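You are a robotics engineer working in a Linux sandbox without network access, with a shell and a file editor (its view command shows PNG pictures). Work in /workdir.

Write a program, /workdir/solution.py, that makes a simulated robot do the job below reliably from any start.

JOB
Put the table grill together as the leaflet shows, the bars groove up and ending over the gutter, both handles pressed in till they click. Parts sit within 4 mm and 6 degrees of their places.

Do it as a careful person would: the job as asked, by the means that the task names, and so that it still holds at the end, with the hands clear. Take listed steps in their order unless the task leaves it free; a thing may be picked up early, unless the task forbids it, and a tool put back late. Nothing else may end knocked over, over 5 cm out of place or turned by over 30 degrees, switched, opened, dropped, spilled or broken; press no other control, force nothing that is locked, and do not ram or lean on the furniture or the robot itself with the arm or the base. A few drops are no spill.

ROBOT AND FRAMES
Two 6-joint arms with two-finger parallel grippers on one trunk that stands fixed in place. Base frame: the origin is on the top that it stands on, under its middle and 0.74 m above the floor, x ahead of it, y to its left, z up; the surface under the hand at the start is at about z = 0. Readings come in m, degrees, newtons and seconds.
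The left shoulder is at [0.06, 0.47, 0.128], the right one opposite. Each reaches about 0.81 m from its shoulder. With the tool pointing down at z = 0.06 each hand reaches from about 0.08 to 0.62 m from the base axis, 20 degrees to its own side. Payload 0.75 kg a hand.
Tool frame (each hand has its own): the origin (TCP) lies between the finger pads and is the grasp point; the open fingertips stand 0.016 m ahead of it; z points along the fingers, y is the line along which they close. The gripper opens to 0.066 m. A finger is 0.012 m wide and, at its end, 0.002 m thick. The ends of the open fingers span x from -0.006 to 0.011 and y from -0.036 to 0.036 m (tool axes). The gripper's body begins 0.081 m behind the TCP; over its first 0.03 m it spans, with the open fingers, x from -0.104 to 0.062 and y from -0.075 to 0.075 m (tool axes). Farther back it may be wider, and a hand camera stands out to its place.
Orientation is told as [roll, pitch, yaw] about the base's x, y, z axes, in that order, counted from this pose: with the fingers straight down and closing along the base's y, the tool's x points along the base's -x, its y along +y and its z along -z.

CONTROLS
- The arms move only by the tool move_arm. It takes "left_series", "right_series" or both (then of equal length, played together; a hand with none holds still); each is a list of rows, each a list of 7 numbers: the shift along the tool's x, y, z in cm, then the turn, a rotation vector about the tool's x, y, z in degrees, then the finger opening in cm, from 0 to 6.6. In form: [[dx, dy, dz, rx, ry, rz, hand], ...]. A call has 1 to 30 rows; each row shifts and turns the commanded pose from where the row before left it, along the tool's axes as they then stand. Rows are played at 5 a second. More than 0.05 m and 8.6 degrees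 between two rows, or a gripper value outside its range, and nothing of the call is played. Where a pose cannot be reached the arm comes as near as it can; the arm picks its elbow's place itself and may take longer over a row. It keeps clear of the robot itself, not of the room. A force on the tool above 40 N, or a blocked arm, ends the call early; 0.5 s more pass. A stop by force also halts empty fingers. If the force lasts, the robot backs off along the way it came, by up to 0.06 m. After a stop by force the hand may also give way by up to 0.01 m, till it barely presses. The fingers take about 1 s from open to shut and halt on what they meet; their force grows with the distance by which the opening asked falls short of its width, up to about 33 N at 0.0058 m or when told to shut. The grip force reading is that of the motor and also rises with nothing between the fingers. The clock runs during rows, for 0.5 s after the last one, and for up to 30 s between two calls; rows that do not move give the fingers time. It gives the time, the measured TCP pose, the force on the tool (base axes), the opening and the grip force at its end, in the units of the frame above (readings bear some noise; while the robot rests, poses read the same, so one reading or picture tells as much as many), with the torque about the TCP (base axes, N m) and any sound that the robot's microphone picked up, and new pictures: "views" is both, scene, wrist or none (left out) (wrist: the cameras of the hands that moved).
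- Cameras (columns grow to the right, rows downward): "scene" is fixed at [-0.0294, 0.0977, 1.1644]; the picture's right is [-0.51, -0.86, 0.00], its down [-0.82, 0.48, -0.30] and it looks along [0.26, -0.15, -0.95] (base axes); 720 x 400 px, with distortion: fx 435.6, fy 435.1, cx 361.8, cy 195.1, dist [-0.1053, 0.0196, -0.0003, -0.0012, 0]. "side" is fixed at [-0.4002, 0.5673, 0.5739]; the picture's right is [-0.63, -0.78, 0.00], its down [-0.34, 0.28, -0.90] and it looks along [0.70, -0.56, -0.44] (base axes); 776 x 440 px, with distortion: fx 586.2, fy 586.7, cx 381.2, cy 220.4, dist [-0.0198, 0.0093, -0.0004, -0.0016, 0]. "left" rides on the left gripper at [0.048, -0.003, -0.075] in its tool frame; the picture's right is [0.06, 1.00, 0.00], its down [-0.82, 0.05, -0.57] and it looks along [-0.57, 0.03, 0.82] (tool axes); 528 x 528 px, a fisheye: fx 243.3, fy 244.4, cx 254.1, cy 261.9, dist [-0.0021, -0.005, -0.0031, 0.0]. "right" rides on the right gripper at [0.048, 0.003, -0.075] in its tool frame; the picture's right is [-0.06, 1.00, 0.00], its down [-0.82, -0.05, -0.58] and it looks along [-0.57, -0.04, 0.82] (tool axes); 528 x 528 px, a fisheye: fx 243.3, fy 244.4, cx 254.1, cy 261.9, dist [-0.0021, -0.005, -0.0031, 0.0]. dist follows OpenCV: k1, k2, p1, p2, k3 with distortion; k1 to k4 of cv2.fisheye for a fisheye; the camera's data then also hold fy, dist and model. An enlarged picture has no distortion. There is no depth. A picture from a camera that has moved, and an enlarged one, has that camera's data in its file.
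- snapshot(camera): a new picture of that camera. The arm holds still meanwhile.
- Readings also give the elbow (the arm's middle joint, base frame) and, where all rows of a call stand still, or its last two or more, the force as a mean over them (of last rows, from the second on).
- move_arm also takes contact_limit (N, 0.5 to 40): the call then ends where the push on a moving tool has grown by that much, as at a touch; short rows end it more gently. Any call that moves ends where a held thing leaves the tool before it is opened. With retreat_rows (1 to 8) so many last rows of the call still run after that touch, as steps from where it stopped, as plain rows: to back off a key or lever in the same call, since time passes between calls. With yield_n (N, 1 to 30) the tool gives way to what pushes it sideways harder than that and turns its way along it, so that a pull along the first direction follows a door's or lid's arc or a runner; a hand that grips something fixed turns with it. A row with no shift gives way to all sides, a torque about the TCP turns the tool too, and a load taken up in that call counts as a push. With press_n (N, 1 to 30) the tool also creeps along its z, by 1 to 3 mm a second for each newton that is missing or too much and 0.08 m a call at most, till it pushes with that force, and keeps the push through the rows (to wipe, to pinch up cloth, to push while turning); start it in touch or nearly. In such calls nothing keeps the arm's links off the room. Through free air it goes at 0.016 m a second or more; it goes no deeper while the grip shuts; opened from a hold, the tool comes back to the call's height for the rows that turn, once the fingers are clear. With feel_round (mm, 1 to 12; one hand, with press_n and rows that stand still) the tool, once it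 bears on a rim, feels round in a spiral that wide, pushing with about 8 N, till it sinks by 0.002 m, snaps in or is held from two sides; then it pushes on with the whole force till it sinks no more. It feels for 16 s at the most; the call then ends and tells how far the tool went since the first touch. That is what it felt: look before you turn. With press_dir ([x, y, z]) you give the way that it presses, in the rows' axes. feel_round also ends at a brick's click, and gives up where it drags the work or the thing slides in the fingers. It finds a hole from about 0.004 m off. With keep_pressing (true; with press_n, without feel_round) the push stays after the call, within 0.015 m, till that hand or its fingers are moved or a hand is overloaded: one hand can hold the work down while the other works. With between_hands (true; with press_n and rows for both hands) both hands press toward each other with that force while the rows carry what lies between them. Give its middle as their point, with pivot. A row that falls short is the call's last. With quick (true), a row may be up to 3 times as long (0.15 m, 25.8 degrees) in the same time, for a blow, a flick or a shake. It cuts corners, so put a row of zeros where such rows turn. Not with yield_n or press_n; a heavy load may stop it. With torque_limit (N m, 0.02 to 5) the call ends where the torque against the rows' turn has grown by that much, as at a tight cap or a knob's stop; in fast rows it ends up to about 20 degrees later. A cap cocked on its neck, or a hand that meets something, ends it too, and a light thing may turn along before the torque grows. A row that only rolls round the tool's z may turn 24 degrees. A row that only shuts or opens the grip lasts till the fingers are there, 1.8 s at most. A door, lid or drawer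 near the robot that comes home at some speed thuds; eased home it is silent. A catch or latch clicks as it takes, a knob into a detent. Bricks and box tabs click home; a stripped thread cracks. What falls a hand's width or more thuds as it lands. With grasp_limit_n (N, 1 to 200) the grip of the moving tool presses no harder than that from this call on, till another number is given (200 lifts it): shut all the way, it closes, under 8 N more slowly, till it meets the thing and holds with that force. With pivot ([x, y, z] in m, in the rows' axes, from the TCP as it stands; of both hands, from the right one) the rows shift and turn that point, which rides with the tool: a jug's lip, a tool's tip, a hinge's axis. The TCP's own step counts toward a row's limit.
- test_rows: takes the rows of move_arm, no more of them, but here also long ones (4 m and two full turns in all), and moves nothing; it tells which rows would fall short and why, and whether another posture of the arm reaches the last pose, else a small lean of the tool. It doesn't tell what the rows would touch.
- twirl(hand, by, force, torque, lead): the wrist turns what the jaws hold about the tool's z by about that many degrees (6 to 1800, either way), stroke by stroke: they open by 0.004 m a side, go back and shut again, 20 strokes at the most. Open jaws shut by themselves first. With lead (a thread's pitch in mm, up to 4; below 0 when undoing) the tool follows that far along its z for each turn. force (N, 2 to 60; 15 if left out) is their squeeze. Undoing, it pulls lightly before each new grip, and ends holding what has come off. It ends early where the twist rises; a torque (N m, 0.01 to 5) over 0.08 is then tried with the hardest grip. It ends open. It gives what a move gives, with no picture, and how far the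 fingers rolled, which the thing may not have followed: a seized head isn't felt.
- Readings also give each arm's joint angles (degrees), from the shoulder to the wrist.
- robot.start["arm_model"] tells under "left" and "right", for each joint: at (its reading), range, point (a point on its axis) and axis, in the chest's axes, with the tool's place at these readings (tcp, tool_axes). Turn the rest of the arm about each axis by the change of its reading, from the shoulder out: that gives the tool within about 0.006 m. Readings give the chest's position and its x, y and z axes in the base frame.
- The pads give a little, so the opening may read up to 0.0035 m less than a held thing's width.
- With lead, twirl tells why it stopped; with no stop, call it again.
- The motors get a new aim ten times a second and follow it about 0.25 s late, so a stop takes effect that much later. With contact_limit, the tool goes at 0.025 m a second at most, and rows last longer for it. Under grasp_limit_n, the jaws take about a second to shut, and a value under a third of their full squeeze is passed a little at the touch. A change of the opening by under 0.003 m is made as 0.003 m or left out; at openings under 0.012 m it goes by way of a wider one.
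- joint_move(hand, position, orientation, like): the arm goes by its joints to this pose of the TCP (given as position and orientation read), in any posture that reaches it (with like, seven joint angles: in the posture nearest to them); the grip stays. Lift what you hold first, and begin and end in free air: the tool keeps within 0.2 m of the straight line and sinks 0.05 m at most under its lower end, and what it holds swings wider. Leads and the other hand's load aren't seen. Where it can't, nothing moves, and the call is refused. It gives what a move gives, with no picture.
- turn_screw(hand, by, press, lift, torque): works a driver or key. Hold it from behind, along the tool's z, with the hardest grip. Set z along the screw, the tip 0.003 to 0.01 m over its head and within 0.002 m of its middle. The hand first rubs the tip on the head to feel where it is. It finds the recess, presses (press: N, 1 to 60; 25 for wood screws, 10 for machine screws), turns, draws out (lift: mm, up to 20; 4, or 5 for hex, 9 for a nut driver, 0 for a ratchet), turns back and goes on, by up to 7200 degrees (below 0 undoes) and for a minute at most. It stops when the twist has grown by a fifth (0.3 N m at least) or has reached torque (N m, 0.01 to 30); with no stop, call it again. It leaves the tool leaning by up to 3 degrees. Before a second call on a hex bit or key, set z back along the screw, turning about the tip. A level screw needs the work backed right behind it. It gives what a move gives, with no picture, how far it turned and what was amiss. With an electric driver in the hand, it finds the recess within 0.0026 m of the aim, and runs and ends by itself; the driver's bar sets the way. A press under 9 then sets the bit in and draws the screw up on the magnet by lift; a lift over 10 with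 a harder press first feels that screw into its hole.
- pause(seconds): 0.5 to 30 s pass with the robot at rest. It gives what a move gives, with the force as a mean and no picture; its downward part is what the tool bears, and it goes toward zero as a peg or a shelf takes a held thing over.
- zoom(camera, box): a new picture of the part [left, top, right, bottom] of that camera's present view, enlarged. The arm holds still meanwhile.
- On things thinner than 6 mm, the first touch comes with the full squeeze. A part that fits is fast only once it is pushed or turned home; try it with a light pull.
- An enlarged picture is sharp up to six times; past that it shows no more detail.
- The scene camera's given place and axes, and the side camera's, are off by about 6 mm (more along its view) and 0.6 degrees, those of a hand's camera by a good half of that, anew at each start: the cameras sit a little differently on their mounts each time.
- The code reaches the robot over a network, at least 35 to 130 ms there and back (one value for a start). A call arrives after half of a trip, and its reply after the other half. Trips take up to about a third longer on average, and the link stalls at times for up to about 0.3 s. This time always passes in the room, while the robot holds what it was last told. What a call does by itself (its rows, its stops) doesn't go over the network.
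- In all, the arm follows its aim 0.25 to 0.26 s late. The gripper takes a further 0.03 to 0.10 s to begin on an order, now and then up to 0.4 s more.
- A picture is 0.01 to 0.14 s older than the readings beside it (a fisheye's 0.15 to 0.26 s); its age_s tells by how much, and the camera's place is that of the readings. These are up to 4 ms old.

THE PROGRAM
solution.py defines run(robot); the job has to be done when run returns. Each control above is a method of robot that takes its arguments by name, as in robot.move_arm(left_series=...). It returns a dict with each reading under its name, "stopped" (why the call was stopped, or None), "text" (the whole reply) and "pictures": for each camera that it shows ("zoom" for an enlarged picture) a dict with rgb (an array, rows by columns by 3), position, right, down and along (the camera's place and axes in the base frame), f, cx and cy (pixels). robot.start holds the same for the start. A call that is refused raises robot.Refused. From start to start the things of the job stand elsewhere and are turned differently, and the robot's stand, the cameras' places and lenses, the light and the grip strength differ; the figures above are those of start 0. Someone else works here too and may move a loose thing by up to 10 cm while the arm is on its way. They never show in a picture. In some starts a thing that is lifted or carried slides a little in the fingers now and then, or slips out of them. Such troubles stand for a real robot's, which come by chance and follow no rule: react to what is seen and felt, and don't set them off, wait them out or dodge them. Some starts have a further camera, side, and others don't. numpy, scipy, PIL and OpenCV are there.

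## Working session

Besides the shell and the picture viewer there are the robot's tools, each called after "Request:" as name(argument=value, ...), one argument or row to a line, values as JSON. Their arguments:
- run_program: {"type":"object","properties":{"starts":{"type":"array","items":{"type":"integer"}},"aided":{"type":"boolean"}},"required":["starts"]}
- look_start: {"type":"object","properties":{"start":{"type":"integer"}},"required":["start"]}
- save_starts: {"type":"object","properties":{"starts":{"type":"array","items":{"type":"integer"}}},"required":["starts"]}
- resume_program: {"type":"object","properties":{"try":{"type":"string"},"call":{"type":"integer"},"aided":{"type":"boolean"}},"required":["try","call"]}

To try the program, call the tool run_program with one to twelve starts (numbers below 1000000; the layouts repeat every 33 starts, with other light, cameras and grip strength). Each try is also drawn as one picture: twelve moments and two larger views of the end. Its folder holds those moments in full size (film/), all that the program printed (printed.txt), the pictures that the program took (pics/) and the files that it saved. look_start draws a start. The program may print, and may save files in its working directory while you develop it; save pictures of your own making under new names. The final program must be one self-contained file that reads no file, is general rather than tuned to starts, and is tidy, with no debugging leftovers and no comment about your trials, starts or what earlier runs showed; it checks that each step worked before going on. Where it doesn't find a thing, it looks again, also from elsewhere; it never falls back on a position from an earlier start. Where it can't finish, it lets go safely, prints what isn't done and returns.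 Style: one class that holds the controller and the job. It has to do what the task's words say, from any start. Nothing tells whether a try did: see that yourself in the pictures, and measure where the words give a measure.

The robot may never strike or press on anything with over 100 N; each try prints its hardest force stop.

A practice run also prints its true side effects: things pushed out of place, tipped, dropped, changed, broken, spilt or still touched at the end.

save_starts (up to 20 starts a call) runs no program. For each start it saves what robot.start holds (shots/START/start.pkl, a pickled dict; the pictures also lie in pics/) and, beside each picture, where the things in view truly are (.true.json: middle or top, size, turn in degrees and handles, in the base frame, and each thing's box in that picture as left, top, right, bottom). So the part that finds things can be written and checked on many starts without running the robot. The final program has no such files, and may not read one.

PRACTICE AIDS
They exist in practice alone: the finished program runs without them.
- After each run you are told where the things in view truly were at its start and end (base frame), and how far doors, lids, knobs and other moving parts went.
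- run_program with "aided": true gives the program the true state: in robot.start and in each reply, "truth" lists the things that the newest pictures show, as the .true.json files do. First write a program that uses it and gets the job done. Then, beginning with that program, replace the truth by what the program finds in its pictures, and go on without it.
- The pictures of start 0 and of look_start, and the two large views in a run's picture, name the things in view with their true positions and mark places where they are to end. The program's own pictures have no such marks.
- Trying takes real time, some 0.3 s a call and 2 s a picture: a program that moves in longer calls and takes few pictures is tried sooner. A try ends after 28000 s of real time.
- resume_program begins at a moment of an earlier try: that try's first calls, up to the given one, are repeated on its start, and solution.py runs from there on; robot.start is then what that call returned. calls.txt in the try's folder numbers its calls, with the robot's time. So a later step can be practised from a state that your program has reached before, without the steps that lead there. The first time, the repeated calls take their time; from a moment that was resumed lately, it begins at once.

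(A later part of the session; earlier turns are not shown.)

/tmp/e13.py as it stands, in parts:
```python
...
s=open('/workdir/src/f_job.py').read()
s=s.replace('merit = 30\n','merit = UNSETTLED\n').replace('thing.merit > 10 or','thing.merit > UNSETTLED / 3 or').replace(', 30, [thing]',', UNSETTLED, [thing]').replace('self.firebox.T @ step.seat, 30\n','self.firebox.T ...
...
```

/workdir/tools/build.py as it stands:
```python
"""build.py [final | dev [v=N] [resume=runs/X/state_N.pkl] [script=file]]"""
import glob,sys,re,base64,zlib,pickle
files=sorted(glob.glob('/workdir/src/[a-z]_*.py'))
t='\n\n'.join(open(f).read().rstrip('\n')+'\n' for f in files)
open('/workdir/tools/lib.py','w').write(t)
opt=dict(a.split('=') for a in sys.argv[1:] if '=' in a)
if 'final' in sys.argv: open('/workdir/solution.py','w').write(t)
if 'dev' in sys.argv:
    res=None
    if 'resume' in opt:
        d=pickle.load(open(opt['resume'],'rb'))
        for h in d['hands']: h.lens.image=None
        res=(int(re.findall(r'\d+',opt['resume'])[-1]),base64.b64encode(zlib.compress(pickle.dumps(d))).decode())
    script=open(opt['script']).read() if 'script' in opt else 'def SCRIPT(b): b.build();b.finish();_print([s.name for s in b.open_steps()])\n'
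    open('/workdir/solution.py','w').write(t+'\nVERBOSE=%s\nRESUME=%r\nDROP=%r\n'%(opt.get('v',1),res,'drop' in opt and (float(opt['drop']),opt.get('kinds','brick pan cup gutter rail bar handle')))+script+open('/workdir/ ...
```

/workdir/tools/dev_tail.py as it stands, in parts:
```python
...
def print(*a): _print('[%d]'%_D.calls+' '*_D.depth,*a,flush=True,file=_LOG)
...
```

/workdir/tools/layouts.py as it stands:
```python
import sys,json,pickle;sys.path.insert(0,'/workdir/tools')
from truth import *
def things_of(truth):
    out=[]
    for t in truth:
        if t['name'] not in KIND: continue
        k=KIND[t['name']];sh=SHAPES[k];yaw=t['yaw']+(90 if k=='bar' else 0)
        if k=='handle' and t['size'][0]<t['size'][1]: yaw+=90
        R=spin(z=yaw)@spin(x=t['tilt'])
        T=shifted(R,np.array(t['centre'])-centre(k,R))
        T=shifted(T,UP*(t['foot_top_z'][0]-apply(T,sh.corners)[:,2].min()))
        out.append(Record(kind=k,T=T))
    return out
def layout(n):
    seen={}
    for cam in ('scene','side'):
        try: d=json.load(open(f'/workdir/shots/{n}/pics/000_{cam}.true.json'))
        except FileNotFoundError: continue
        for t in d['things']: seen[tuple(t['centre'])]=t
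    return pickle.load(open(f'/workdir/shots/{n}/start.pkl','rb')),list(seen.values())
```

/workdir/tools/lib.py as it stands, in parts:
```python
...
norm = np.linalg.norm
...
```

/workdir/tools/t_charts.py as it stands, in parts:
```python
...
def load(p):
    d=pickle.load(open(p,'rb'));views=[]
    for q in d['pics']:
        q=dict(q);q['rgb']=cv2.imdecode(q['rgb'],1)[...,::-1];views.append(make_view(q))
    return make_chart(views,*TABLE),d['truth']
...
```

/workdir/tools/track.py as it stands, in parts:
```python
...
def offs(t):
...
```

```bash
cd /workdir; cat > tools/endstats.py <<'E'
"""Distribution of the true end offsets over aided runs: endstats.py RUNPREFIX.."""
import sys,pickle,glob,collections,numpy as np
sys.path.insert(0,'/workdir/tools')
from track import offs
np.set_printoptions(precision=1,suppress=True,linewidth=200)
A=collections.defaultdict(list)
for pre in sys.argv[1:]:
    for p in sorted(glob.glob(f'/workdir/runs/{pre}*/dump.pkl')):
        d=pickle.load(open(p,'rb'))[0]
        o=offs([x for x in d if x['truth']][-1]['truth'])
        if len(o)==15:
            for k,v in o.items(): A[k if k[:3] in('bri','rai','han') else k[:-1]].append(v)
for k,v in A.items():
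    v=np.array(v);print(k,len(v),'mean',v.mean(0),'sd',v.std(0),'min',v.min(0),'max',v.max(0),'worst %.1f'%np.linalg.norm(v,axis=1).max())
E
python3 tools/endstats.py 039 040 041
```

```text
brick0 32 mean [-0.   0.4  0. ] sd [1.3 0.5 0. ] min [-1.9 -0.4  0. ] max [2.  0.9 0. ] worst 2.0
brick1 32 mean [ 0.3 -1.   0. ] sd [1.1 0.4 0. ] min [-2.  -1.8  0. ] max [ 2.1 -0.2  0. ] worst 2.3
pan 32 mean [ 0.3 -0.2  0.5] sd [1.  1.1 0. ] min [-1.6 -1.7  0.5] max [2.6 2.5 0.5] worst 2.7
cup 32 mean [-0.3 -0.3  0. ] sd [0.8 0.8 0. ] min [-1.8 -2.3  0. ] max [1.2 1.6 0. ] worst 2.9
gutter 32 mean [-0.5  0.6  0. ] sd [1.  0.9 0. ] min [-2.6 -1.2  0. ] max [1.7 1.8 0. ] worst 2.9
rail1 32 mean [-0.2 -0.2  0. ] sd [0.7 0.5 0. ] min [-1.6 -1.2  0. ] max [1.4 0.9 0. ] worst 1.7
rail0 32 mean [-0.  -0.4  0. ] sd [0.8 0.5 0. ] min [-1.7 -1.5  0. ] max [1.7 0.5 0. ] worst 1.8
bar 192 mean [-0.1  0.4  0. ] sd [0.6 1.1 0. ] min [-1.5 -2.4  0. ] max [1.4 3.3 0. ] worst 3.3
handle0 32 mean [ 0.  -0.2  0. ] sd [0.4 0.7 0. ] min [-0.7 -1.4  0. ] max [1. 1. 0.] worst 1.4
handle1 32 mean [ 0.1 -0.4  0. ] sd [0.5 0.7 0. ] min [-0.7 -1.7  0. ] max [1. 1. 0.] worst 2.0
```

```bash
cd /workdir; export OMP_NUM_THREADS=1; python3 tools/lint.py; python3 tools/mock.py 5 2>&1 | tail -3; rm -rf src_042; cp -r src src_042; python3 tools/build.py dev v=2
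```

```text
unread attrs set()
unused globals []
2246 lines; over 120: 0 over 125: 0 max 120
no docstring: []
5: 24s calls 453 rows 4219 | b4 l>11; b5 l>10; h1 r>7; h2 l>6
```

Request:
run_program(
  starts=[20,21,22,23,24,25,26,27,28,29,30,31],
)

```text
start 20: the program ran to its end; ended at 1568 s after 836 calls; force stops 0; side effects: none; picture: runs/042_start20/film.png
truly, at the start (base frame, m): grill firebox middle [0.279, -0.03, 0.051], turned -169.0 degrees; fire brick middle [0.296, -0.213, 0.01], turned -2.0 degrees; fire brick middle [0.32, -0.282, 0.01], turned 0.0 degrees; ember pan middle [0.349, -0.453, 0.01], turned 97.0 degrees; grease cup middle [0.495, -0.164, 0.017], turned -174.0 degrees; grease gutter middle [0.55, -0.306, 0.009], turned -7.0 degrees; notched rail middle [0.46, 0.3, 0.02], turned -90.0 degrees; notched rail middle [0.51, 0.3, 0.02], turned -90.0 degrees; grooved grill bar middle [0.369, 0.493, 0.009], turned -25.0 degrees; grooved grill bar middle [0.315, 0.357, 0.019], turned -90.0 degrees; grooved grill bar middle [0.315, 0.319, 0.019], turned -90.0 degrees; grooved grill bar middle [0.315, 0.281, 0.019], turned -90.0 degrees; grooved grill bar middle [0.315, 0.243, 0.019], turned -90.0 degrees; grooved grill bar middle [0.315, 0.205, 0.019], turned -90.0 degrees; wooden grill handle middle [0.561, 0.336, 0.007], turned -99.0 degrees; wooden grill handle middle [0.359, 0.159, 0.007], turned 103.0 degrees
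truly, at the end (base frame, m): grill firebox middle [0.279, -0.029, 0.051], turned -169.0 degrees; fire brick middle [0.29, -0.086, 0.042], turned -168.0 degrees; fire brick middle [0.275, -0.016, 0.042], turned 11.0 degrees; ember pan middle [0.283, -0.052, 0.062], turned 11.0 degrees; grease cup middle [0.169, 0.032, 0.039], turned 124.0 degrees; grease gutter middle [0.263, 0.046, 0.075], turned 11.0 degrees; notched rail middle [0.294, -0.105, 0.098], turned 11.0 degrees; notched rail middle [0.273, 0.003, 0.093], turned 11.0 degrees; grooved grill bar middle [0.375, -0.025, 0.108], turned 11.0 degrees; grooved grill bar middle [0.189, -0.063, 0.108], turned -169.0 degrees; grooved grill bar middle [0.226, -0.056, 0.108], turned -169.0 degrees; grooved grill bar middle [0.264, -0.048, 0.108], turned 11.0 degrees; grooved grill bar middle [0.3, -0.038, 0.108], turned -169.0 degrees; grooved grill bar middle [0.338, -0.033, 0.108], turned 11.0 degrees; wooden grill handle middle [0.152, -0.077, 0.104], turned 11.0 degrees; wooden grill handle middle [0.415, -0.025, 0.104], turned 11.0 degrees
[]

start 21: the program ran to its end; ended at 1543 s after 810 calls; force stops 0; side effects: none; picture: runs/042_start21/film.png
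truly, at the start (base frame, m): grill firebox middle [0.287, -0.087, 0.051], turned -85.0 degrees; fire brick middle [0.293, -0.297, 0.01], turned 9.0 degrees; fire brick middle [0.32, -0.382, 0.01], turned 0.0 degrees; ember pan middle [0.442, -0.568, 0.01], turned 58.0 degrees; grease cup middle [0.581, -0.373, 0.017], turned -41.0 degrees; grease gutter middle [0.479, -0.29, 0.009], turned 98.0 degrees; notched rail middle [0.431, 0.21, 0.015], turned -91.0 degrees; notched rail middle [0.51, 0.2, 0.02], turned -90.0 degrees; grooved grill bar middle [0.315, 0.295, 0.019], turned -90.0 degrees; grooved grill bar middle [0.315, 0.257, 0.019], turned -90.0 degrees; grooved grill bar middle [0.315, 0.219, 0.019], turned -90.0 degrees; grooved grill bar middle [0.315, 0.181, 0.019], turned -90.0 degrees; grooved grill bar middle [0.315, 0.143, 0.019], turned -90.0 degrees; grooved grill bar middle [0.315, 0.105, 0.019], turned -90.0 degrees; wooden grill handle middle [0.581, -0.277, 0.011], turned 147.0 degrees; wooden grill handle middle [0.625, 0.194, 0.007], turned -109.0 degrees
truly, at the end (base frame, m): grill firebox middle [0.288, -0.087, 0.051], turned -85.0 degrees; fire brick middle [0.345, -0.083, 0.042], turned -85.0 degrees; fire brick middle [0.275, -0.087, 0.042], turned -85.0 degrees; ember pan middle [0.311, -0.085, 0.062], turned 95.0 degrees; grease cup middle [0.215, -0.189, 0.039], turned -18.0 degrees; grease gutter middle [0.211, -0.093, 0.075], turned 95.0 degrees; notched rail middle [0.365, -0.08, 0.098], turned -85.0 degrees; notched rail middle [0.255, -0.089, 0.093], turned -85.0 degrees; grooved grill bar middle [0.294, 0.009, 0.108], turned -85.0 degrees; grooved grill bar middle [0.305, -0.104, 0.108], turned 95.0 degrees; grooved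 grill bar middle [0.306, -0.142, 0.108], turned -85.0 degrees; grooved grill bar middle [0.309, -0.18, 0.108], turned -85.0 degrees; grooved grill bar middle [0.297, -0.029, 0.108], turned 95.0 degrees; grooved grill bar middle [0.301, -0.066, 0.108], turned -85.0 degrees; wooden grill handle middle [0.298, 0.048, 0.104], turned -85.0 degrees; wooden grill handle middle [0.322, -0.219, 0.104], turned 95.0 degrees
[]

start 22: the program ran to its end; ended at 1645 s after 830 calls; force stops 0; side effects: none; picture: runs/042_start22/film.png
truly, at the start (base frame, m): grill firebox middle [0.299, -0.095, 0.051], turned -91.0 degrees; fire brick middle [0.318, -0.311, 0.01], turned 2.0 degrees; fire brick middle [0.332, -0.384, 0.01], turned 2.0 degrees; ember pan middle [0.387, -0.563, 0.01], turned -89.0 degrees; grease cup middle [0.503, -0.23, 0.017], turned 59.0 degrees; grease gutter middle [0.583, -0.358, 0.009], turned -10.0 degrees; notched rail middle [0.46, 0.2, 0.02], turned -90.0 degrees; notched rail middle [0.51, 0.2, 0.02], turned -90.0 degrees; grooved grill bar middle [0.231, 0.395, 0.009], turned 135.0 degrees; grooved grill bar middle [0.627, 0.251, 0.009], turned -35.0 degrees; grooved grill bar middle [0.315, 0.219, 0.019], turned -90.0 degrees; grooved grill bar middle [0.315, 0.181, 0.019], turned -90.0 degrees; grooved grill bar middle [0.315, 0.143, 0.019], turned -90.0 degrees; grooved grill bar middle [0.315, 0.105, 0.019], turned -90.0 degrees; wooden grill handle middle [0.563, 0.08, 0.007], turned 146.0 degrees; wooden grill handle middle [0.597, -0.04, 0.018], turned -39.0 degrees
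truly, at the end (base frame, m): grill firebox middle [0.299, -0.095, 0.051], turned -91.0 degrees; fire brick middle [0.356, -0.097, 0.042], turned -91.0 degrees; fire brick middle [0.287, -0.093, 0.042], turned 89.0 degrees; ember pan middle [0.32, -0.095, 0.062], turned 89.0 degrees; grease cup middle [0.216, -0.188, 0.039], turned -49.0 degrees; grease gutter middle [0.222, -0.091, 0.075], turned 88.0 degrees; notched rail middle [0.267, -0.093, 0.093], turned -91.0 degrees; notched rail middle [0.377, -0.097, 0.098], turned -91.0 degrees; grooved grill bar middle [0.317, 0.0, 0.108], turned -92.0 degrees; grooved grill bar middle [0.314, -0.19, 0.108], turned 88.0 degrees; grooved grill bar middle [0.315, -0.114, 0.108], turned -92.0 degrees; grooved grill bar middle [0.317, -0.076, 0.108], turned 88.0 degrees; grooved grill bar middle [0.315, -0.038, 0.108], turned 88.0 degrees; grooved grill bar middle [0.312, -0.152, 0.108], turned -92.0 degrees; wooden grill handle middle [0.318, -0.229, 0.104], turned 88.0 degrees; wooden grill handle middle [0.325, 0.039, 0.104], turned 89.0 degrees
[]

start 23: the program ran to its end; ended at 4488 s after 1951 calls; force stops 0; side effects: none; picture: runs/042_start23/film.png
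truly, at the start (base frame, m): grill firebox middle [0.294, -0.09, 0.051], turned 83.0 degrees; fire brick middle [0.339, -0.309, 0.01], turned 3.0 degrees; fire brick middle [0.32, -0.382, 0.01], turned 0.0 degrees; ember pan middle [0.353, -0.539, 0.01], turned -137.0 degrees; grease cup middle [0.585, -0.409, 0.017], turned -52.0 degrees; grease gutter middle [0.515, -0.283, 0.009], turned -93.0 degrees; notched rail middle [0.453, 0.185, 0.02], turned -84.0 degrees; notched rail middle [0.574, 0.205, 0.015], turned -92.0 degrees; grooved grill bar middle [0.315, 0.295, 0.019], turned -90.0 degrees; grooved grill bar middle [0.315, 0.257, 0.019], turned -90.0 degrees; grooved grill bar middle [0.198, 0.36, 0.009], turned 96.0 degrees; grooved grill bar middle [0.315, 0.181, 0.019], turned -90.0 degrees; grooved grill bar middle [0.315, 0.143, 0.019], turned -90.0 degrees; grooved grill bar middle [0.315, 0.105, 0.019], turned -90.0 degrees; wooden grill handle middle [0.48, -0.099, 0.038], turned -143.0 degrees; wooden grill handle middle [0.527, 0.025, 0.007], turned 88.0 degrees
truly, at the end (base frame, m): grill firebox middle [0.293, -0.09, 0.051], turned 82.0 degrees; fire brick middle [0.236, -0.081, 0.042], turned -98.0 degrees; fire brick middle [0.307, -0.093, 0.042], turned 82.0 degrees; ember pan middle [0.272, -0.085, 0.062], turned -98.0 degrees; grease cup middle [0.079, 0.074, 0.018], turned 167.0 degrees; grease gutter middle [0.515, -0.283, 0.009], turned -93.0 degrees; notched rail middle [0.453, 0.185, 0.02], turned -84.0 degrees; notched rail middle [0.574, 0.205, 0.015], turned -92.0 degrees; grooved grill bar middle [0.315, 0.295, 0.019], turned -90.0 degrees; grooved grill bar middle [0.315, 0.257, 0.019], turned -90.0 degrees; grooved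 grill bar middle [0.198, 0.36, 0.009], turned 96.0 degrees; grooved grill bar middle [0.315, 0.181, 0.019], turned -90.0 degrees; grooved grill bar middle [0.315, 0.143, 0.019], turned -90.0 degrees; grooved grill bar middle [0.315, 0.105, 0.019], turned -90.0 degrees; wooden grill handle middle [0.48, -0.099, 0.038], turned -143.0 degrees; wooden grill handle middle [0.527, 0.025, 0.007], turned 88.0 degrees
['grease cup', 'gutter', 'upper rail', 'lower rail', 'bar 1', 'bar 2', 'bar 3', 'bar 4', 'bar 5', 'bar 6', 'handle 1', 'handle 2']

start 24: the program ran to its end; ended at 1603 s after 882 calls; force stops 0; side effects: none; picture: runs/042_start24/film.png
truly, at the start (base frame, m): grill firebox middle [0.287, -0.051, 0.051], turned -89.0 degrees; fire brick middle [0.383, -0.261, 0.01], turned -2.0 degrees; fire brick middle [0.263, -0.357, 0.01], turned -5.0 degrees; ember pan middle [0.324, -0.512, 0.01], turned 161.0 degrees; grease cup middle [0.504, -0.147, 0.017], turned 109.0 degrees; grease gutter middle [0.549, -0.297, 0.009], turned 88.0 degrees; notched rail middle [0.46, 0.25, 0.02], turned -90.0 degrees; notched rail middle [0.509, 0.265, 0.02], turned -90.0 degrees; grooved grill bar middle [0.281, 0.459, 0.009], turned 109.0 degrees; grooved grill bar middle [0.315, 0.307, 0.019], turned -90.0 degrees; grooved grill bar middle [0.315, 0.269, 0.019], turned -90.0 degrees; grooved grill bar middle [0.315, 0.231, 0.019], turned -90.0 degrees; grooved grill bar middle [0.315, 0.193, 0.019], turned -90.0 degrees; grooved grill bar middle [0.315, 0.155, 0.019], turned -90.0 degrees; wooden grill handle middle [0.511, 0.082, 0.007], turned 149.0 degrees; wooden grill handle middle [0.58, 0.159, 0.007], turned 163.0 degrees
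truly, at the end (base frame, m): grill firebox middle [0.287, -0.051, 0.051], turned -89.0 degrees; fire brick middle [0.274, -0.05, 0.042], turned 92.0 degrees; fire brick middle [0.345, -0.051, 0.042], turned 91.0 degrees; ember pan middle [0.309, -0.051, 0.062], turned -89.0 degrees; grease cup middle [0.208, -0.148, 0.039], turned 66.0 degrees; grease gutter middle [0.212, -0.052, 0.075], turned -89.0 degrees; notched rail middle [0.365, -0.05, 0.098], turned -89.0 degrees; notched rail middle [0.255, -0.052, 0.093], turned 91.0 degrees; grooved grill bar middle [0.3, 0.044, 0.108], turned 91.0 degrees; grooved grill bar middle [0.307, -0.146, 0.108], turned -89.0 degrees; grooved grill bar middle [0.305, -0.108, 0.108], turned 91.0 degrees; grooved grill bar middle [0.303, -0.032, 0.108], turned -89.0 degrees; grooved grill bar middle [0.301, 0.006, 0.108], turned 91.0 degrees; grooved grill bar middle [0.303, -0.07, 0.108], turned -89.0 degrees; wooden grill handle middle [0.307, 0.084, 0.104], turned 91.0 degrees; wooden grill handle middle [0.313, -0.184, 0.104], turned 91.0 degrees
[]

start 25: the program ran to its end; ended at 1663 s after 917 calls; force stops 0; side effects: none; picture: runs/042_start25/film.png
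truly, at the start (base frame, m): grill firebox middle [0.285, 0.103, 0.051], turned 98.0 degrees; fire brick middle [0.32, -0.1, 0.01], turned 0.0 degrees; fire brick middle [0.282, -0.181, 0.01], turned 4.0 degrees; ember pan middle [0.289, -0.339, 0.01], turned -13.0 degrees; grease cup middle [0.439, -0.187, 0.017], turned -132.0 degrees; grease gutter middle [0.571, -0.242, 0.009], turned 69.0 degrees; notched rail middle [0.46, 0.4, 0.02], turned -90.0 degrees; notched rail middle [0.51, 0.4, 0.02], turned -90.0 degrees; grooved grill bar middle [0.315, 0.495, 0.019], turned -90.0 degrees; grooved grill bar middle [0.315, 0.457, 0.019], turned -90.0 degrees; grooved grill bar middle [0.315, 0.419, 0.019], turned -90.0 degrees; grooved grill bar middle [0.254, 0.583, 0.009], turned -108.0 degrees; grooved grill bar middle [0.315, 0.343, 0.019], turned -90.0 degrees; grooved grill bar middle [0.315, 0.305, 0.019], turned -90.0 degrees; wooden grill handle middle [0.564, 0.227, 0.007], turned -178.0 degrees; wooden grill handle middle [0.519, -0.058, 0.007], turned 62.0 degrees
truly, at the end (base frame, m): grill firebox middle [0.286, 0.103, 0.051], turned 98.0 degrees; fire brick middle [0.3, 0.104, 0.042], turned -82.0 degrees; fire brick middle [0.229, 0.093, 0.042], turned -82.0 degrees; ember pan middle [0.264, 0.102, 0.062], turned -82.0 degrees; grease cup middle [0.352, 0.21, 0.039], turned 59.0 degrees; grease gutter middle [0.362, 0.116, 0.075], turned 98.0 degrees; notched rail middle [0.318, 0.107, 0.093], turned -82.0 degrees; notched rail middle [0.21, 0.091, 0.098], turned 98.0 degrees; grooved grill bar middle [0.28, 0.043, 0.108], turned -82.0 degrees; grooved grill bar middle [0.274, 0.081, 0.108], turned -82.0 degrees; grooved grill bar middle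 [0.267, 0.118, 0.108], turned 98.0 degrees; grooved grill bar middle [0.285, 0.006, 0.108], turned -82.0 degrees; grooved grill bar middle [0.263, 0.156, 0.108], turned -82.0 degrees; grooved grill bar middle [0.256, 0.194, 0.108], turned -82.0 degrees; wooden grill handle middle [0.244, 0.232, 0.104], turned 99.0 degrees; wooden grill handle middle [0.283, -0.033, 0.104], turned -82.0 degrees
[]

start 26: the program ran to its end; ended at 1406 s after 743 calls; force stops 0; side effects: none; picture: runs/042_start26/film.png
truly, at the start (base frame, m): grill firebox middle [0.265, -0.064, 0.051], turned 163.0 degrees; fire brick middle [0.261, -0.277, 0.01], turned 4.0 degrees; fire brick middle [0.386, -0.363, 0.01], turned -7.0 degrees; ember pan middle [0.429, -0.565, 0.01], turned -140.0 degrees; grease cup middle [0.422, -0.274, 0.017], turned -32.0 degrees; grease gutter middle [0.56, -0.32, 0.009], turned -89.0 degrees; notched rail middle [0.44, 0.218, 0.015], turned -90.0 degrees; notched rail middle [0.561, 0.211, 0.015], turned -104.0 degrees; grooved grill bar middle [0.261, 0.295, 0.019], turned 90.0 degrees; grooved grill bar middle [0.315, 0.257, 0.019], turned -90.0 degrees; grooved grill bar middle [0.381, 0.437, 0.009], turned 120.0 degrees; grooved grill bar middle [0.315, 0.181, 0.019], turned -90.0 degrees; grooved grill bar middle [0.315, 0.143, 0.019], turned -90.0 degrees; grooved grill bar middle [0.315, 0.105, 0.019], turned -90.0 degrees; wooden grill handle middle [0.525, -0.057, 0.04], turned -90.0 degrees; wooden grill handle middle [0.508, 0.026, 0.007], turned -93.0 degrees
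truly, at the end (base frame, m): grill firebox middle [0.224, -0.021, 0.051], turned 163.0 degrees; fire brick middle [0.227, -0.009, 0.042], turned 163.0 degrees; fire brick middle [0.208, -0.076, 0.042], turned -17.0 degrees; ember pan middle [0.218, -0.042, 0.062], turned 163.0 degrees; grease cup middle [0.155, 0.085, 0.039], turned 86.0 degrees; grease gutter middle [0.246, 0.052, 0.075], turned 164.0 degrees; notched rail middle [0.233, 0.01, 0.093], turned -17.0 degrees; notched rail middle [0.201, -0.095, 0.098], turned -17.0 degrees; grooved grill bar middle [0.238, -0.04, 0.108], turned 163.0 degrees; grooved grill bar middle [0.31, -0.063, 0.108], turned 163.0 degrees; grooved grill bar middle [0.274, -0.053, 0.108], turned 163.0 degrees; grooved grill bar middle [0.201, -0.03, 0.108], turned -17.0 degrees; grooved grill bar middle [0.165, -0.018, 0.108], turned 163.0 degrees; grooved grill bar middle [0.128, -0.009, 0.108], turned -17.0 degrees; wooden grill handle middle [0.346, -0.08, 0.104], turned 163.0 degrees; wooden grill handle middle [0.089, -0.004, 0.104], turned 164.0 degrees
[]

start 27: the program ran to its end; ended at 1326 s after 740 calls; force stops 0; side effects: none; picture: runs/042_start27/film.png
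truly, at the start (base frame, m): grill firebox middle [0.213, 0.047, 0.051], turned -76.0 degrees; fire brick middle [0.448, -0.112, 0.01], turned 102.0 degrees; fire brick middle [0.202, -0.184, 0.01], turned -9.0 degrees; ember pan middle [0.296, -0.356, 0.01], turned -171.0 degrees; grease cup middle [0.404, 0.033, 0.017], turned 80.0 degrees; grease gutter middle [0.546, -0.154, 0.009], turned -89.0 degrees; notched rail middle [0.46, 0.4, 0.02], turned -90.0 degrees; notched rail middle [0.51, 0.4, 0.02], turned -90.0 degrees; grooved grill bar middle [0.288, 0.584, 0.007], turned 56.0 degrees; grooved grill bar middle [0.315, 0.457, 0.019], turned -90.0 degrees; grooved grill bar middle [0.315, 0.419, 0.019], turned -90.0 degrees; grooved grill bar middle [0.315, 0.381, 0.019], turned -90.0 degrees; grooved grill bar middle [0.315, 0.343, 0.019], turned -90.0 degrees; grooved grill bar middle [0.315, 0.305, 0.019], turned -90.0 degrees; wooden grill handle middle [0.424, 0.167, 0.007], turned 151.0 degrees; wooden grill handle middle [0.559, 0.315, 0.009], turned 179.0 degrees
truly, at the end (base frame, m): grill firebox middle [0.214, 0.049, 0.051], turned -76.0 degrees; fire brick middle [0.202, 0.047, 0.042], turned -76.0 degrees; fire brick middle [0.27, 0.062, 0.042], turned -76.0 degrees; ember pan middle [0.236, 0.055, 0.062], turned -76.0 degrees; grease cup middle [0.159, -0.063, 0.039], turned 5.0 degrees; grease gutter middle [0.14, 0.031, 0.075], turned -75.0 degrees; notched rail middle [0.183, 0.041, 0.093], turned 105.0 degrees; notched rail middle [0.289, 0.069, 0.098], turned 104.0 degrees; grooved grill bar middle [0.252, -0.039, 0.108], turned -75.0 degrees; grooved grill bar middle [0.243, -0.003, 0.108], turned 105.0 degrees; grooved grill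 bar middle [0.232, 0.034, 0.108], turned -75.0 degrees; grooved grill bar middle [0.226, 0.072, 0.108], turned 105.0 degrees; grooved grill bar middle [0.214, 0.108, 0.108], turned 105.0 degrees; grooved grill bar middle [0.205, 0.145, 0.108], turned -75.0 degrees; wooden grill handle middle [0.269, -0.075, 0.104], turned 105.0 degrees; wooden grill handle middle [0.202, 0.185, 0.104], turned 104.0 degrees
[]

start 28: the program ran to its end; ended at 1338 s after 721 calls; force stops 0; side effects: none; picture: runs/042_start28/film.png
truly, at the start (base frame, m): grill firebox middle [0.309, 0.046, 0.051], turned -95.0 degrees; fire brick middle [0.255, -0.17, 0.01], turned -4.0 degrees; fire brick middle [0.321, -0.257, 0.01], turned 179.0 degrees; ember pan middle [0.327, -0.409, 0.01], turned -141.0 degrees; grease cup middle [0.549, -0.247, 0.017], turned -164.0 degrees; grease gutter middle [0.47, -0.155, 0.009], turned -94.0 degrees; notched rail middle [0.46, 0.35, 0.02], turned -90.0 degrees; notched rail middle [0.51, 0.35, 0.02], turned -90.0 degrees; grooved grill bar middle [0.315, 0.445, 0.019], turned -90.0 degrees; grooved grill bar middle [0.375, 0.54, 0.009], turned 113.0 degrees; grooved grill bar middle [0.315, 0.369, 0.019], turned -90.0 degrees; grooved grill bar middle [0.315, 0.331, 0.019], turned -90.0 degrees; grooved grill bar middle [0.315, 0.293, 0.019], turned -90.0 degrees; grooved grill bar middle [0.315, 0.255, 0.019], turned -90.0 degrees; wooden grill handle middle [0.572, 0.207, 0.007], turned 37.0 degrees; wooden grill handle middle [0.494, 0.022, 0.026], turned 32.0 degrees
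truly, at the end (base frame, m): grill firebox middle [0.309, 0.046, 0.051], turned -95.0 degrees; fire brick middle [0.366, 0.04, 0.042], turned 85.0 degrees; fire brick middle [0.297, 0.048, 0.042], turned 85.0 degrees; ember pan middle [0.333, 0.045, 0.062], turned 85.0 degrees; grease cup middle [0.219, -0.043, 0.039], turned -155.0 degrees; grease gutter middle [0.233, 0.053, 0.075], turned -95.0 degrees; notched rail middle [0.277, 0.05, 0.093], turned 85.0 degrees; notched rail middle [0.387, 0.039, 0.098], turned -95.0 degrees; grooved grill bar middle [0.333, 0.14, 0.108], turned -95.0 degrees; grooved grill bar middle [0.33, 0.102, 0.108], turned -95.0 degrees; grooved grill bar middle [0.316, -0.012, 0.108], turned 85.0 degrees; grooved grill bar middle [0.321, 0.026, 0.108], turned -95.0 degrees; grooved grill bar middle [0.327, 0.064, 0.108], turned 85.0 degrees; grooved grill bar middle [0.317, -0.05, 0.108], turned 85.0 degrees; wooden grill handle middle [0.32, -0.089, 0.104], turned -95.0 degrees; wooden grill handle middle [0.343, 0.178, 0.104], turned -95.0 degrees
[]

start 29: the program ran to its end; ended at 1333 s after 728 calls; force stops 0; side effects: none; picture: runs/042_start29/film.png
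truly, at the start (base frame, m): grill firebox middle [0.235, -0.052, 0.051], turned -95.0 degrees; fire brick middle [0.222, -0.258, 0.01], turned 0.0 degrees; fire brick middle [0.229, -0.328, 0.01], turned -2.0 degrees; ember pan middle [0.283, -0.512, 0.01], turned 132.0 degrees; grease cup middle [0.488, -0.377, 0.017], turned -28.0 degrees; grease gutter middle [0.429, -0.333, 0.009], turned -90.0 degrees; notched rail middle [0.41, 0.25, 0.02], turned -90.0 degrees; notched rail middle [0.496, 0.262, 0.015], turned -89.0 degrees; grooved grill bar middle [0.234, 0.384, 0.007], turned 90.0 degrees; grooved grill bar middle [0.265, 0.307, 0.019], turned -90.0 degrees; grooved grill bar middle [0.265, 0.269, 0.019], turned -90.0 degrees; grooved grill bar middle [0.265, 0.231, 0.019], turned -90.0 degrees; grooved grill bar middle [0.265, 0.193, 0.019], turned -90.0 degrees; grooved grill bar middle [0.265, 0.155, 0.019], turned -90.0 degrees; wooden grill handle middle [0.519, 0.048, 0.007], turned -166.0 degrees; wooden grill handle middle [0.452, -0.125, 0.007], turned 6.0 degrees
truly, at the end (base frame, m): grill firebox middle [0.235, -0.052, 0.051], turned -95.0 degrees; fire brick middle [0.292, -0.058, 0.042], turned 85.0 degrees; fire brick middle [0.223, -0.05, 0.042], turned 85.0 degrees; ember pan middle [0.258, -0.053, 0.062], turned -95.0 degrees; grease cup middle [0.145, -0.139, 0.039], turned 13.0 degrees; grease gutter middle [0.158, -0.044, 0.075], turned -95.0 degrees; notched rail middle [0.203, -0.049, 0.093], turned 85.0 degrees; notched rail middle [0.313, -0.059, 0.098], turned -95.0 degrees; grooved grill bar middle [0.242, -0.148, 0.108], turned -95.0 degrees; grooved grill bar middle [0.258, 0.042, 0.108], turned -95.0 degrees;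 grooved grill bar middle [0.258, 0.004, 0.108], turned -95.0 degrees; grooved grill bar middle [0.252, -0.034, 0.108], turned 85.0 degrees; grooved grill bar middle [0.248, -0.072, 0.108], turned -95.0 degrees; grooved grill bar middle [0.246, -0.11, 0.108], turned 85.0 degrees; wooden grill handle middle [0.245, -0.187, 0.104], turned 85.0 degrees; wooden grill handle middle [0.27, 0.08, 0.104], turned -95.0 degrees
[]

start 30: the program ran to its end; ended at 1583 s after 838 calls; force stops 0; side effects: none; picture: runs/042_start30/film.png
truly, at the start (base frame, m): grill firebox middle [0.293, 0.114, 0.051], turned 5.0 degrees; fire brick middle [0.249, -0.069, 0.01], turned -5.0 degrees; fire brick middle [0.321, -0.175, 0.01], turned -3.0 degrees; ember pan middle [0.203, -0.297, 0.01], turned 166.0 degrees; grease cup middle [0.48, -0.311, 0.017], turned -104.0 degrees; grease gutter middle [0.544, -0.196, 0.009], turned -152.0 degrees; notched rail middle [0.46, 0.4, 0.02], turned -90.0 degrees; notched rail middle [0.51, 0.4, 0.02], turned -90.0 degrees; grooved grill bar middle [0.361, 0.573, 0.009], turned 92.0 degrees; grooved grill bar middle [0.315, 0.457, 0.019], turned -90.0 degrees; grooved grill bar middle [0.315, 0.419, 0.019], turned -90.0 degrees; grooved grill bar middle [0.315, 0.381, 0.019], turned -90.0 degrees; grooved grill bar middle [0.315, 0.343, 0.019], turned -90.0 degrees; grooved grill bar middle [0.6, 0.422, 0.009], turned -4.0 degrees; wooden grill handle middle [0.582, -0.054, 0.012], turned -153.0 degrees; wooden grill handle middle [0.585, 0.162, 0.02], turned -1.0 degrees
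truly, at the end (base frame, m): grill firebox middle [0.293, 0.114, 0.051], turned 5.0 degrees; fire brick middle [0.293, 0.102, 0.042], turned 5.0 degrees; fire brick middle [0.289, 0.172, 0.042], turned -175.0 degrees; ember pan middle [0.293, 0.136, 0.062], turned 5.0 degrees; grease cup middle [0.395, 0.041, 0.039], turned 20.0 degrees; grease gutter middle [0.3, 0.039, 0.075], turned -175.0 degrees; notched rail middle [0.287, 0.191, 0.098], turned -175.0 degrees; notched rail middle [0.297, 0.082, 0.093], turned -175.0 degrees; grooved grill bar middle [0.236, 0.124, 0.108], turned -175.0 degrees; grooved grill bar middle [0.387, 0.137, 0.108], turned 5.0 degrees; grooved grill bar middle [0.349, 0.134, 0.108], turned 5.0 degrees; grooved grill bar middle [0.311, 0.129, 0.108], turned 5.0 degrees; grooved grill bar middle [0.274, 0.126, 0.108], turned 5.0 degrees; grooved grill bar middle [0.198, 0.121, 0.108], turned -175.0 degrees; wooden grill handle middle [0.157, 0.125, 0.104], turned 5.0 degrees; wooden grill handle middle [0.424, 0.148, 0.104], turned -175.0 degrees
[]

start 31: the program ran to its end; ended at 1285 s after 707 calls; force stops 0; side effects: none; picture: runs/042_start31/film.png
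truly, at the start (base frame, m): grill firebox middle [0.212, 0.014, 0.051], turned 6.0 degrees; fire brick middle [0.27, -0.15, 0.01], turned 0.0 degrees; fire brick middle [0.16, -0.234, 0.01], turned -175.0 degrees; ember pan middle [0.376, -0.35, 0.01], turned 2.0 degrees; grease cup middle [0.365, -0.257, 0.017], turned -112.0 degrees; grease gutter middle [0.461, -0.153, 0.009], turned 90.0 degrees; notched rail middle [0.41, 0.35, 0.02], turned -90.0 degrees; notched rail middle [0.508, 0.319, 0.015], turned -95.0 degrees; grooved grill bar middle [0.265, 0.445, 0.019], turned -90.0 degrees; grooved grill bar middle [0.309, 0.524, 0.009], turned -103.0 degrees; grooved grill bar middle [0.265, 0.369, 0.019], turned -90.0 degrees; grooved grill bar middle [0.265, 0.331, 0.019], turned -90.0 degrees; grooved grill bar middle [0.265, 0.293, 0.019], turned -90.0 degrees; grooved grill bar middle [0.265, 0.255, 0.019], turned -90.0 degrees; wooden grill handle middle [0.55, 0.106, 0.017], turned -2.0 degrees; wooden grill handle middle [0.52, -0.093, 0.007], turned 177.0 degrees
truly, at the end (base frame, m): grill firebox middle [0.212, 0.014, 0.051], turned 6.0 degrees; fire brick middle [0.214, 0.002, 0.042], turned -174.0 degrees; fire brick middle [0.206, 0.071, 0.042], turned 6.0 degrees; ember pan middle [0.209, 0.034, 0.062], turned 6.0 degrees; grease cup middle [0.316, -0.058, 0.039], turned -167.0 degrees; grease gutter middle [0.22, -0.063, 0.075], turned -174.0 degrees; notched rail middle [0.216, -0.019, 0.093], turned -174.0 degrees; notched rail middle [0.204, 0.09, 0.098], turned -174.0 degrees; grooved grill bar middle [0.267, 0.034, 0.108], turned 6.0 degrees; grooved grill bar middle [0.305, 0.038, 0.108], turned 6.0 degrees; grooved grill bar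 middle [0.23, 0.03, 0.108], turned -174.0 degrees; grooved grill bar middle [0.192, 0.027, 0.108], turned -174.0 degrees; grooved grill bar middle [0.116, 0.019, 0.108], turned -174.0 degrees; grooved grill bar middle [0.154, 0.022, 0.108], turned -174.0 degrees; wooden grill handle middle [0.343, 0.049, 0.104], turned 6.0 degrees; wooden grill handle middle [0.077, 0.023, 0.104], turned -174.0 degrees
[]
```

```bash
cd /workdir; cat > tools/ends.py <<'E'
"""Checks end positions typed from a reply. Line: start | fb x y yaw | x y of brick,brick,pan,cup,gutter,rail,rail,6 bars,2 handles (mm)"""
import sys,numpy as np
S=[[(0,-35.5),(0,35.5)]]*2+[[(0,0)],[(96,-104)],[(0,-99.5)]]+[[(0,55),(0,-55)]]*2+[[(x,-8) for x in(-95,-57,-19,19,57,95)]]*6+[[(-134,0),(134,0)]]*2
N='brick brick pan cup gutter rail rail bar bar bar bar bar bar handle handle'.split()
for line in sys.stdin:
    v=[float(x) for x in line.replace('|',' ').split()]
    if not v: continue
    P=np.array(v[4:]).reshape(-1,2);assert len(P)==15,(v[0],len(P))
    def offs(yaw):
        a=np.radians(yaw);R=np.array([[np.cos(a),-np.sin(a)],[np.sin(a),np.cos(a)]]);o=np.array(v[1:3])+22.7*R[:,1]
        return np.array([min(((p-o)@R-s for s in np.array(ss)),key=np.linalg.norm) for p,ss in zip(P,S)])
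    d=min((offs(v[3]+e) for e in np.arange(-.5,.51,.1)),key=lambda d:(d[[5,6,13,14]]**2).sum()+(d[7:13,0]**2).sum())
    n=np.linalg.norm(d,axis=1);print(int(v[0]),'worst %.1f'%n.max(),' '.join('%s(%.1f,%.1f)'%(N[i],*d[i]) for i in range(15) if n[i]>2.2))
E
python3 tools/ends.py <<'E'
20 | 279 -29 -169 | 290 -86 275 -16 283 -52 169 32 263 46 294 -105 273 3 375 -25 189 -63 226 -56 264 -48 300 -38 338 -33 152 -77 415 -25
21 | 288 -87 -85 | 345 -83 275 -87 311 -85 215 -189 211 -93 365 -80 255 -89 294 9 305 -104 306 -142 309 -180 297 -29 301 -66 298 48 322 -219
22 | 299 -95 -91 | 356 -97 287 -93 320 -95 216 -188 222 -91 267 -93 377 -97 317 0 314 -190 315 -114 317 -76 315 -38 312 -152 318 -229 325 39
24 | 287 -51 -89 | 274 -50 345 -51 309 -51 208 -148 212 -52 365 -50 255 -52 300 44 307 -146 305 -108 303 -32 301 6 303 -70 307 84 313 -184
25 | 286 103 98 | 300 104 229 93 264 102 352 210 362 116 318 107 210 91 280 43 274 81 267 118 285 6 263 156 256 194 244 232 283 -33
26 | 224 -21 163 | 227 -9 208 -76 218 -42 155 85 246 52 233 10 201 -95 238 -40 310 -63 274 -53 201 -30 165 -18 128 -9 346 -80 89 -4
27 | 214 49 -76 | 202 47 270 62 236 55 159 -63 140 31 183 41 289 69 252 -39 243 -3 232 34 226 72 214 108 205 145 269 -75 202 185
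28 | 309 46 -95 | 366 40 297 48 333 45 219 -43 233 53 277 50 387 39 333 140 330 102 316 -12 321 26 327 64 317 -50 320 -89 343 178
29 | 235 -52 -95 | 292 -58 223 -50 258 -53 145 -139 158 -44 203 -49 313 -59 242 -148 258 42 258 4 252 -34 248 -72 246 -110 245 -187 270 80
30 | 293 114 5 | 293 102 289 172 293 136 395 41 300 39 287 191 297 82 236 124 387 137 349 134 311 129 274 126 198 121 157 125 424 148
31 | 212 14 6 | 214 2 206 71 209 34 316 -58 220 -63 216 -19 204 90 267 34 305 38 230 30 192 27 116 19 154 22 343 49 77 23
E
grep -n "TROUBLE\|TEXT" runs/042_start23/dev.txt | cut -c1-170 | head -50
```

```text
20 worst 1.8 
21 worst 2.1 
22 worst 2.8 bar(-0.4,2.8) bar(-0.5,2.8)
24 worst 3.3 bar(0.4,3.3)
25 worst 2.4 pan(2.3,-0.8) bar(-1.4,1.9)
26 worst 1.7 
27 worst 2.7 bar(-0.3,2.7)
28 worst 2.8 bar(0.2,-2.8)
29 worst 3.2 bar(-0.9,3.1)
30 worst 2.0 
31 worst 2.7 pan(-1.0,-2.5)
18:[94]  TROUBLE the brick is not where it was seen  ['inspect']
30:[140]  TROUBLE the brick has shifted in the fingers  ['install']
40:[182]  TROUBLE the brick does not sit right  ['verify']
63:[263]    TEXT ['stopped in row 10 (right hand): the held thing left the tool; the commanded pose is now the measured one']
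64:[263]  TROUBLE the pan has slipped out of the fingers  ['install', 'travel', '_follow2', 'follow', '_play2', 'play', 'send']
222:[482] TROUBLE the cup does not get to its seat  ['build_in']
363:[622] TROUBLE the cup does not get to its seat  ['build_in']
504:[753] TROUBLE the cup does not get to its seat  ['build_in']
657:[944] TROUBLE the cup does not get to its seat  ['build_in']
798:[1080] TROUBLE the cup does not get to its seat  ['build_in']
939:[1211] TROUBLE the cup does not get to its seat  ['build_in']
1092:[1414] TROUBLE the cup does not get to its seat  ['build_in']
1169:[1464]    TEXT ['stopped in row 6 (left hand): the held thing left the tool; the commanded pose is now the measured one']
1170:[1464]  TROUBLE the cup has slipped out of the fingers  ['put_down', 'travel', '_follow2', 'follow', '_play2', 'play', 'send']
1280:[1586]    TEXT ['stopped in row 4 (left hand): the held thing left the tool; the commanded pose is now the measured one']
1281:[1586]  TROUBLE the cup has slipped out of the fingers  ['put_down', 'travel', '_follow2', 'follow', '_play2', 'play', 'send']
1292:[1632]  TROUBLE the cup is not where it was seen  ['inspect']
1299:[1665]   TROUBLE the cup is not where it was seen  ['inspect']
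1301:[1677]   TROUBLE the cup is not where it was seen  ['inspect']
1303:[1689]   TROUBLE the cup is not where it was seen  ['inspect']
1306:[1708]   TROUBLE the cup is not where it was seen  ['inspect']
1309:[1723]   TROUBLE the cup is not where it was seen  ['inspect']
1312:[1739]   TROUBLE the cup is not where it was seen  ['inspect']
1315:[1747]   TROUBLE the cup is not where it was seen  ['inspect']
1318:[1758]   TROUBLE the cup is not where it was seen  ['inspect']
1321:[1775]   TROUBLE the cup is not where it was seen  ['inspect']
1324:[1786]   TROUBLE the cup is not where it was seen  ['inspect']
1355:[1817]    TEXT ['stopped in row 7 (left hand): the held thing left the tool; the commanded pose is now the measured one']
1356:[1817]  TROUBLE the cup has slipped out of the fingers  ['put_down', 'travel', '_follow2', 'follow', '_play2', 'play', 'send']
1472:[1948]    TEXT ['stopped in row 8 (right hand): the held thing left the tool; the commanded pose is now the measured one']
1473:[1948]  TROUBLE the cup has slipped out of the fingers  ['put_down', 'glide', '_follow2', 'follow', '_play2', 'play', 'send']
```

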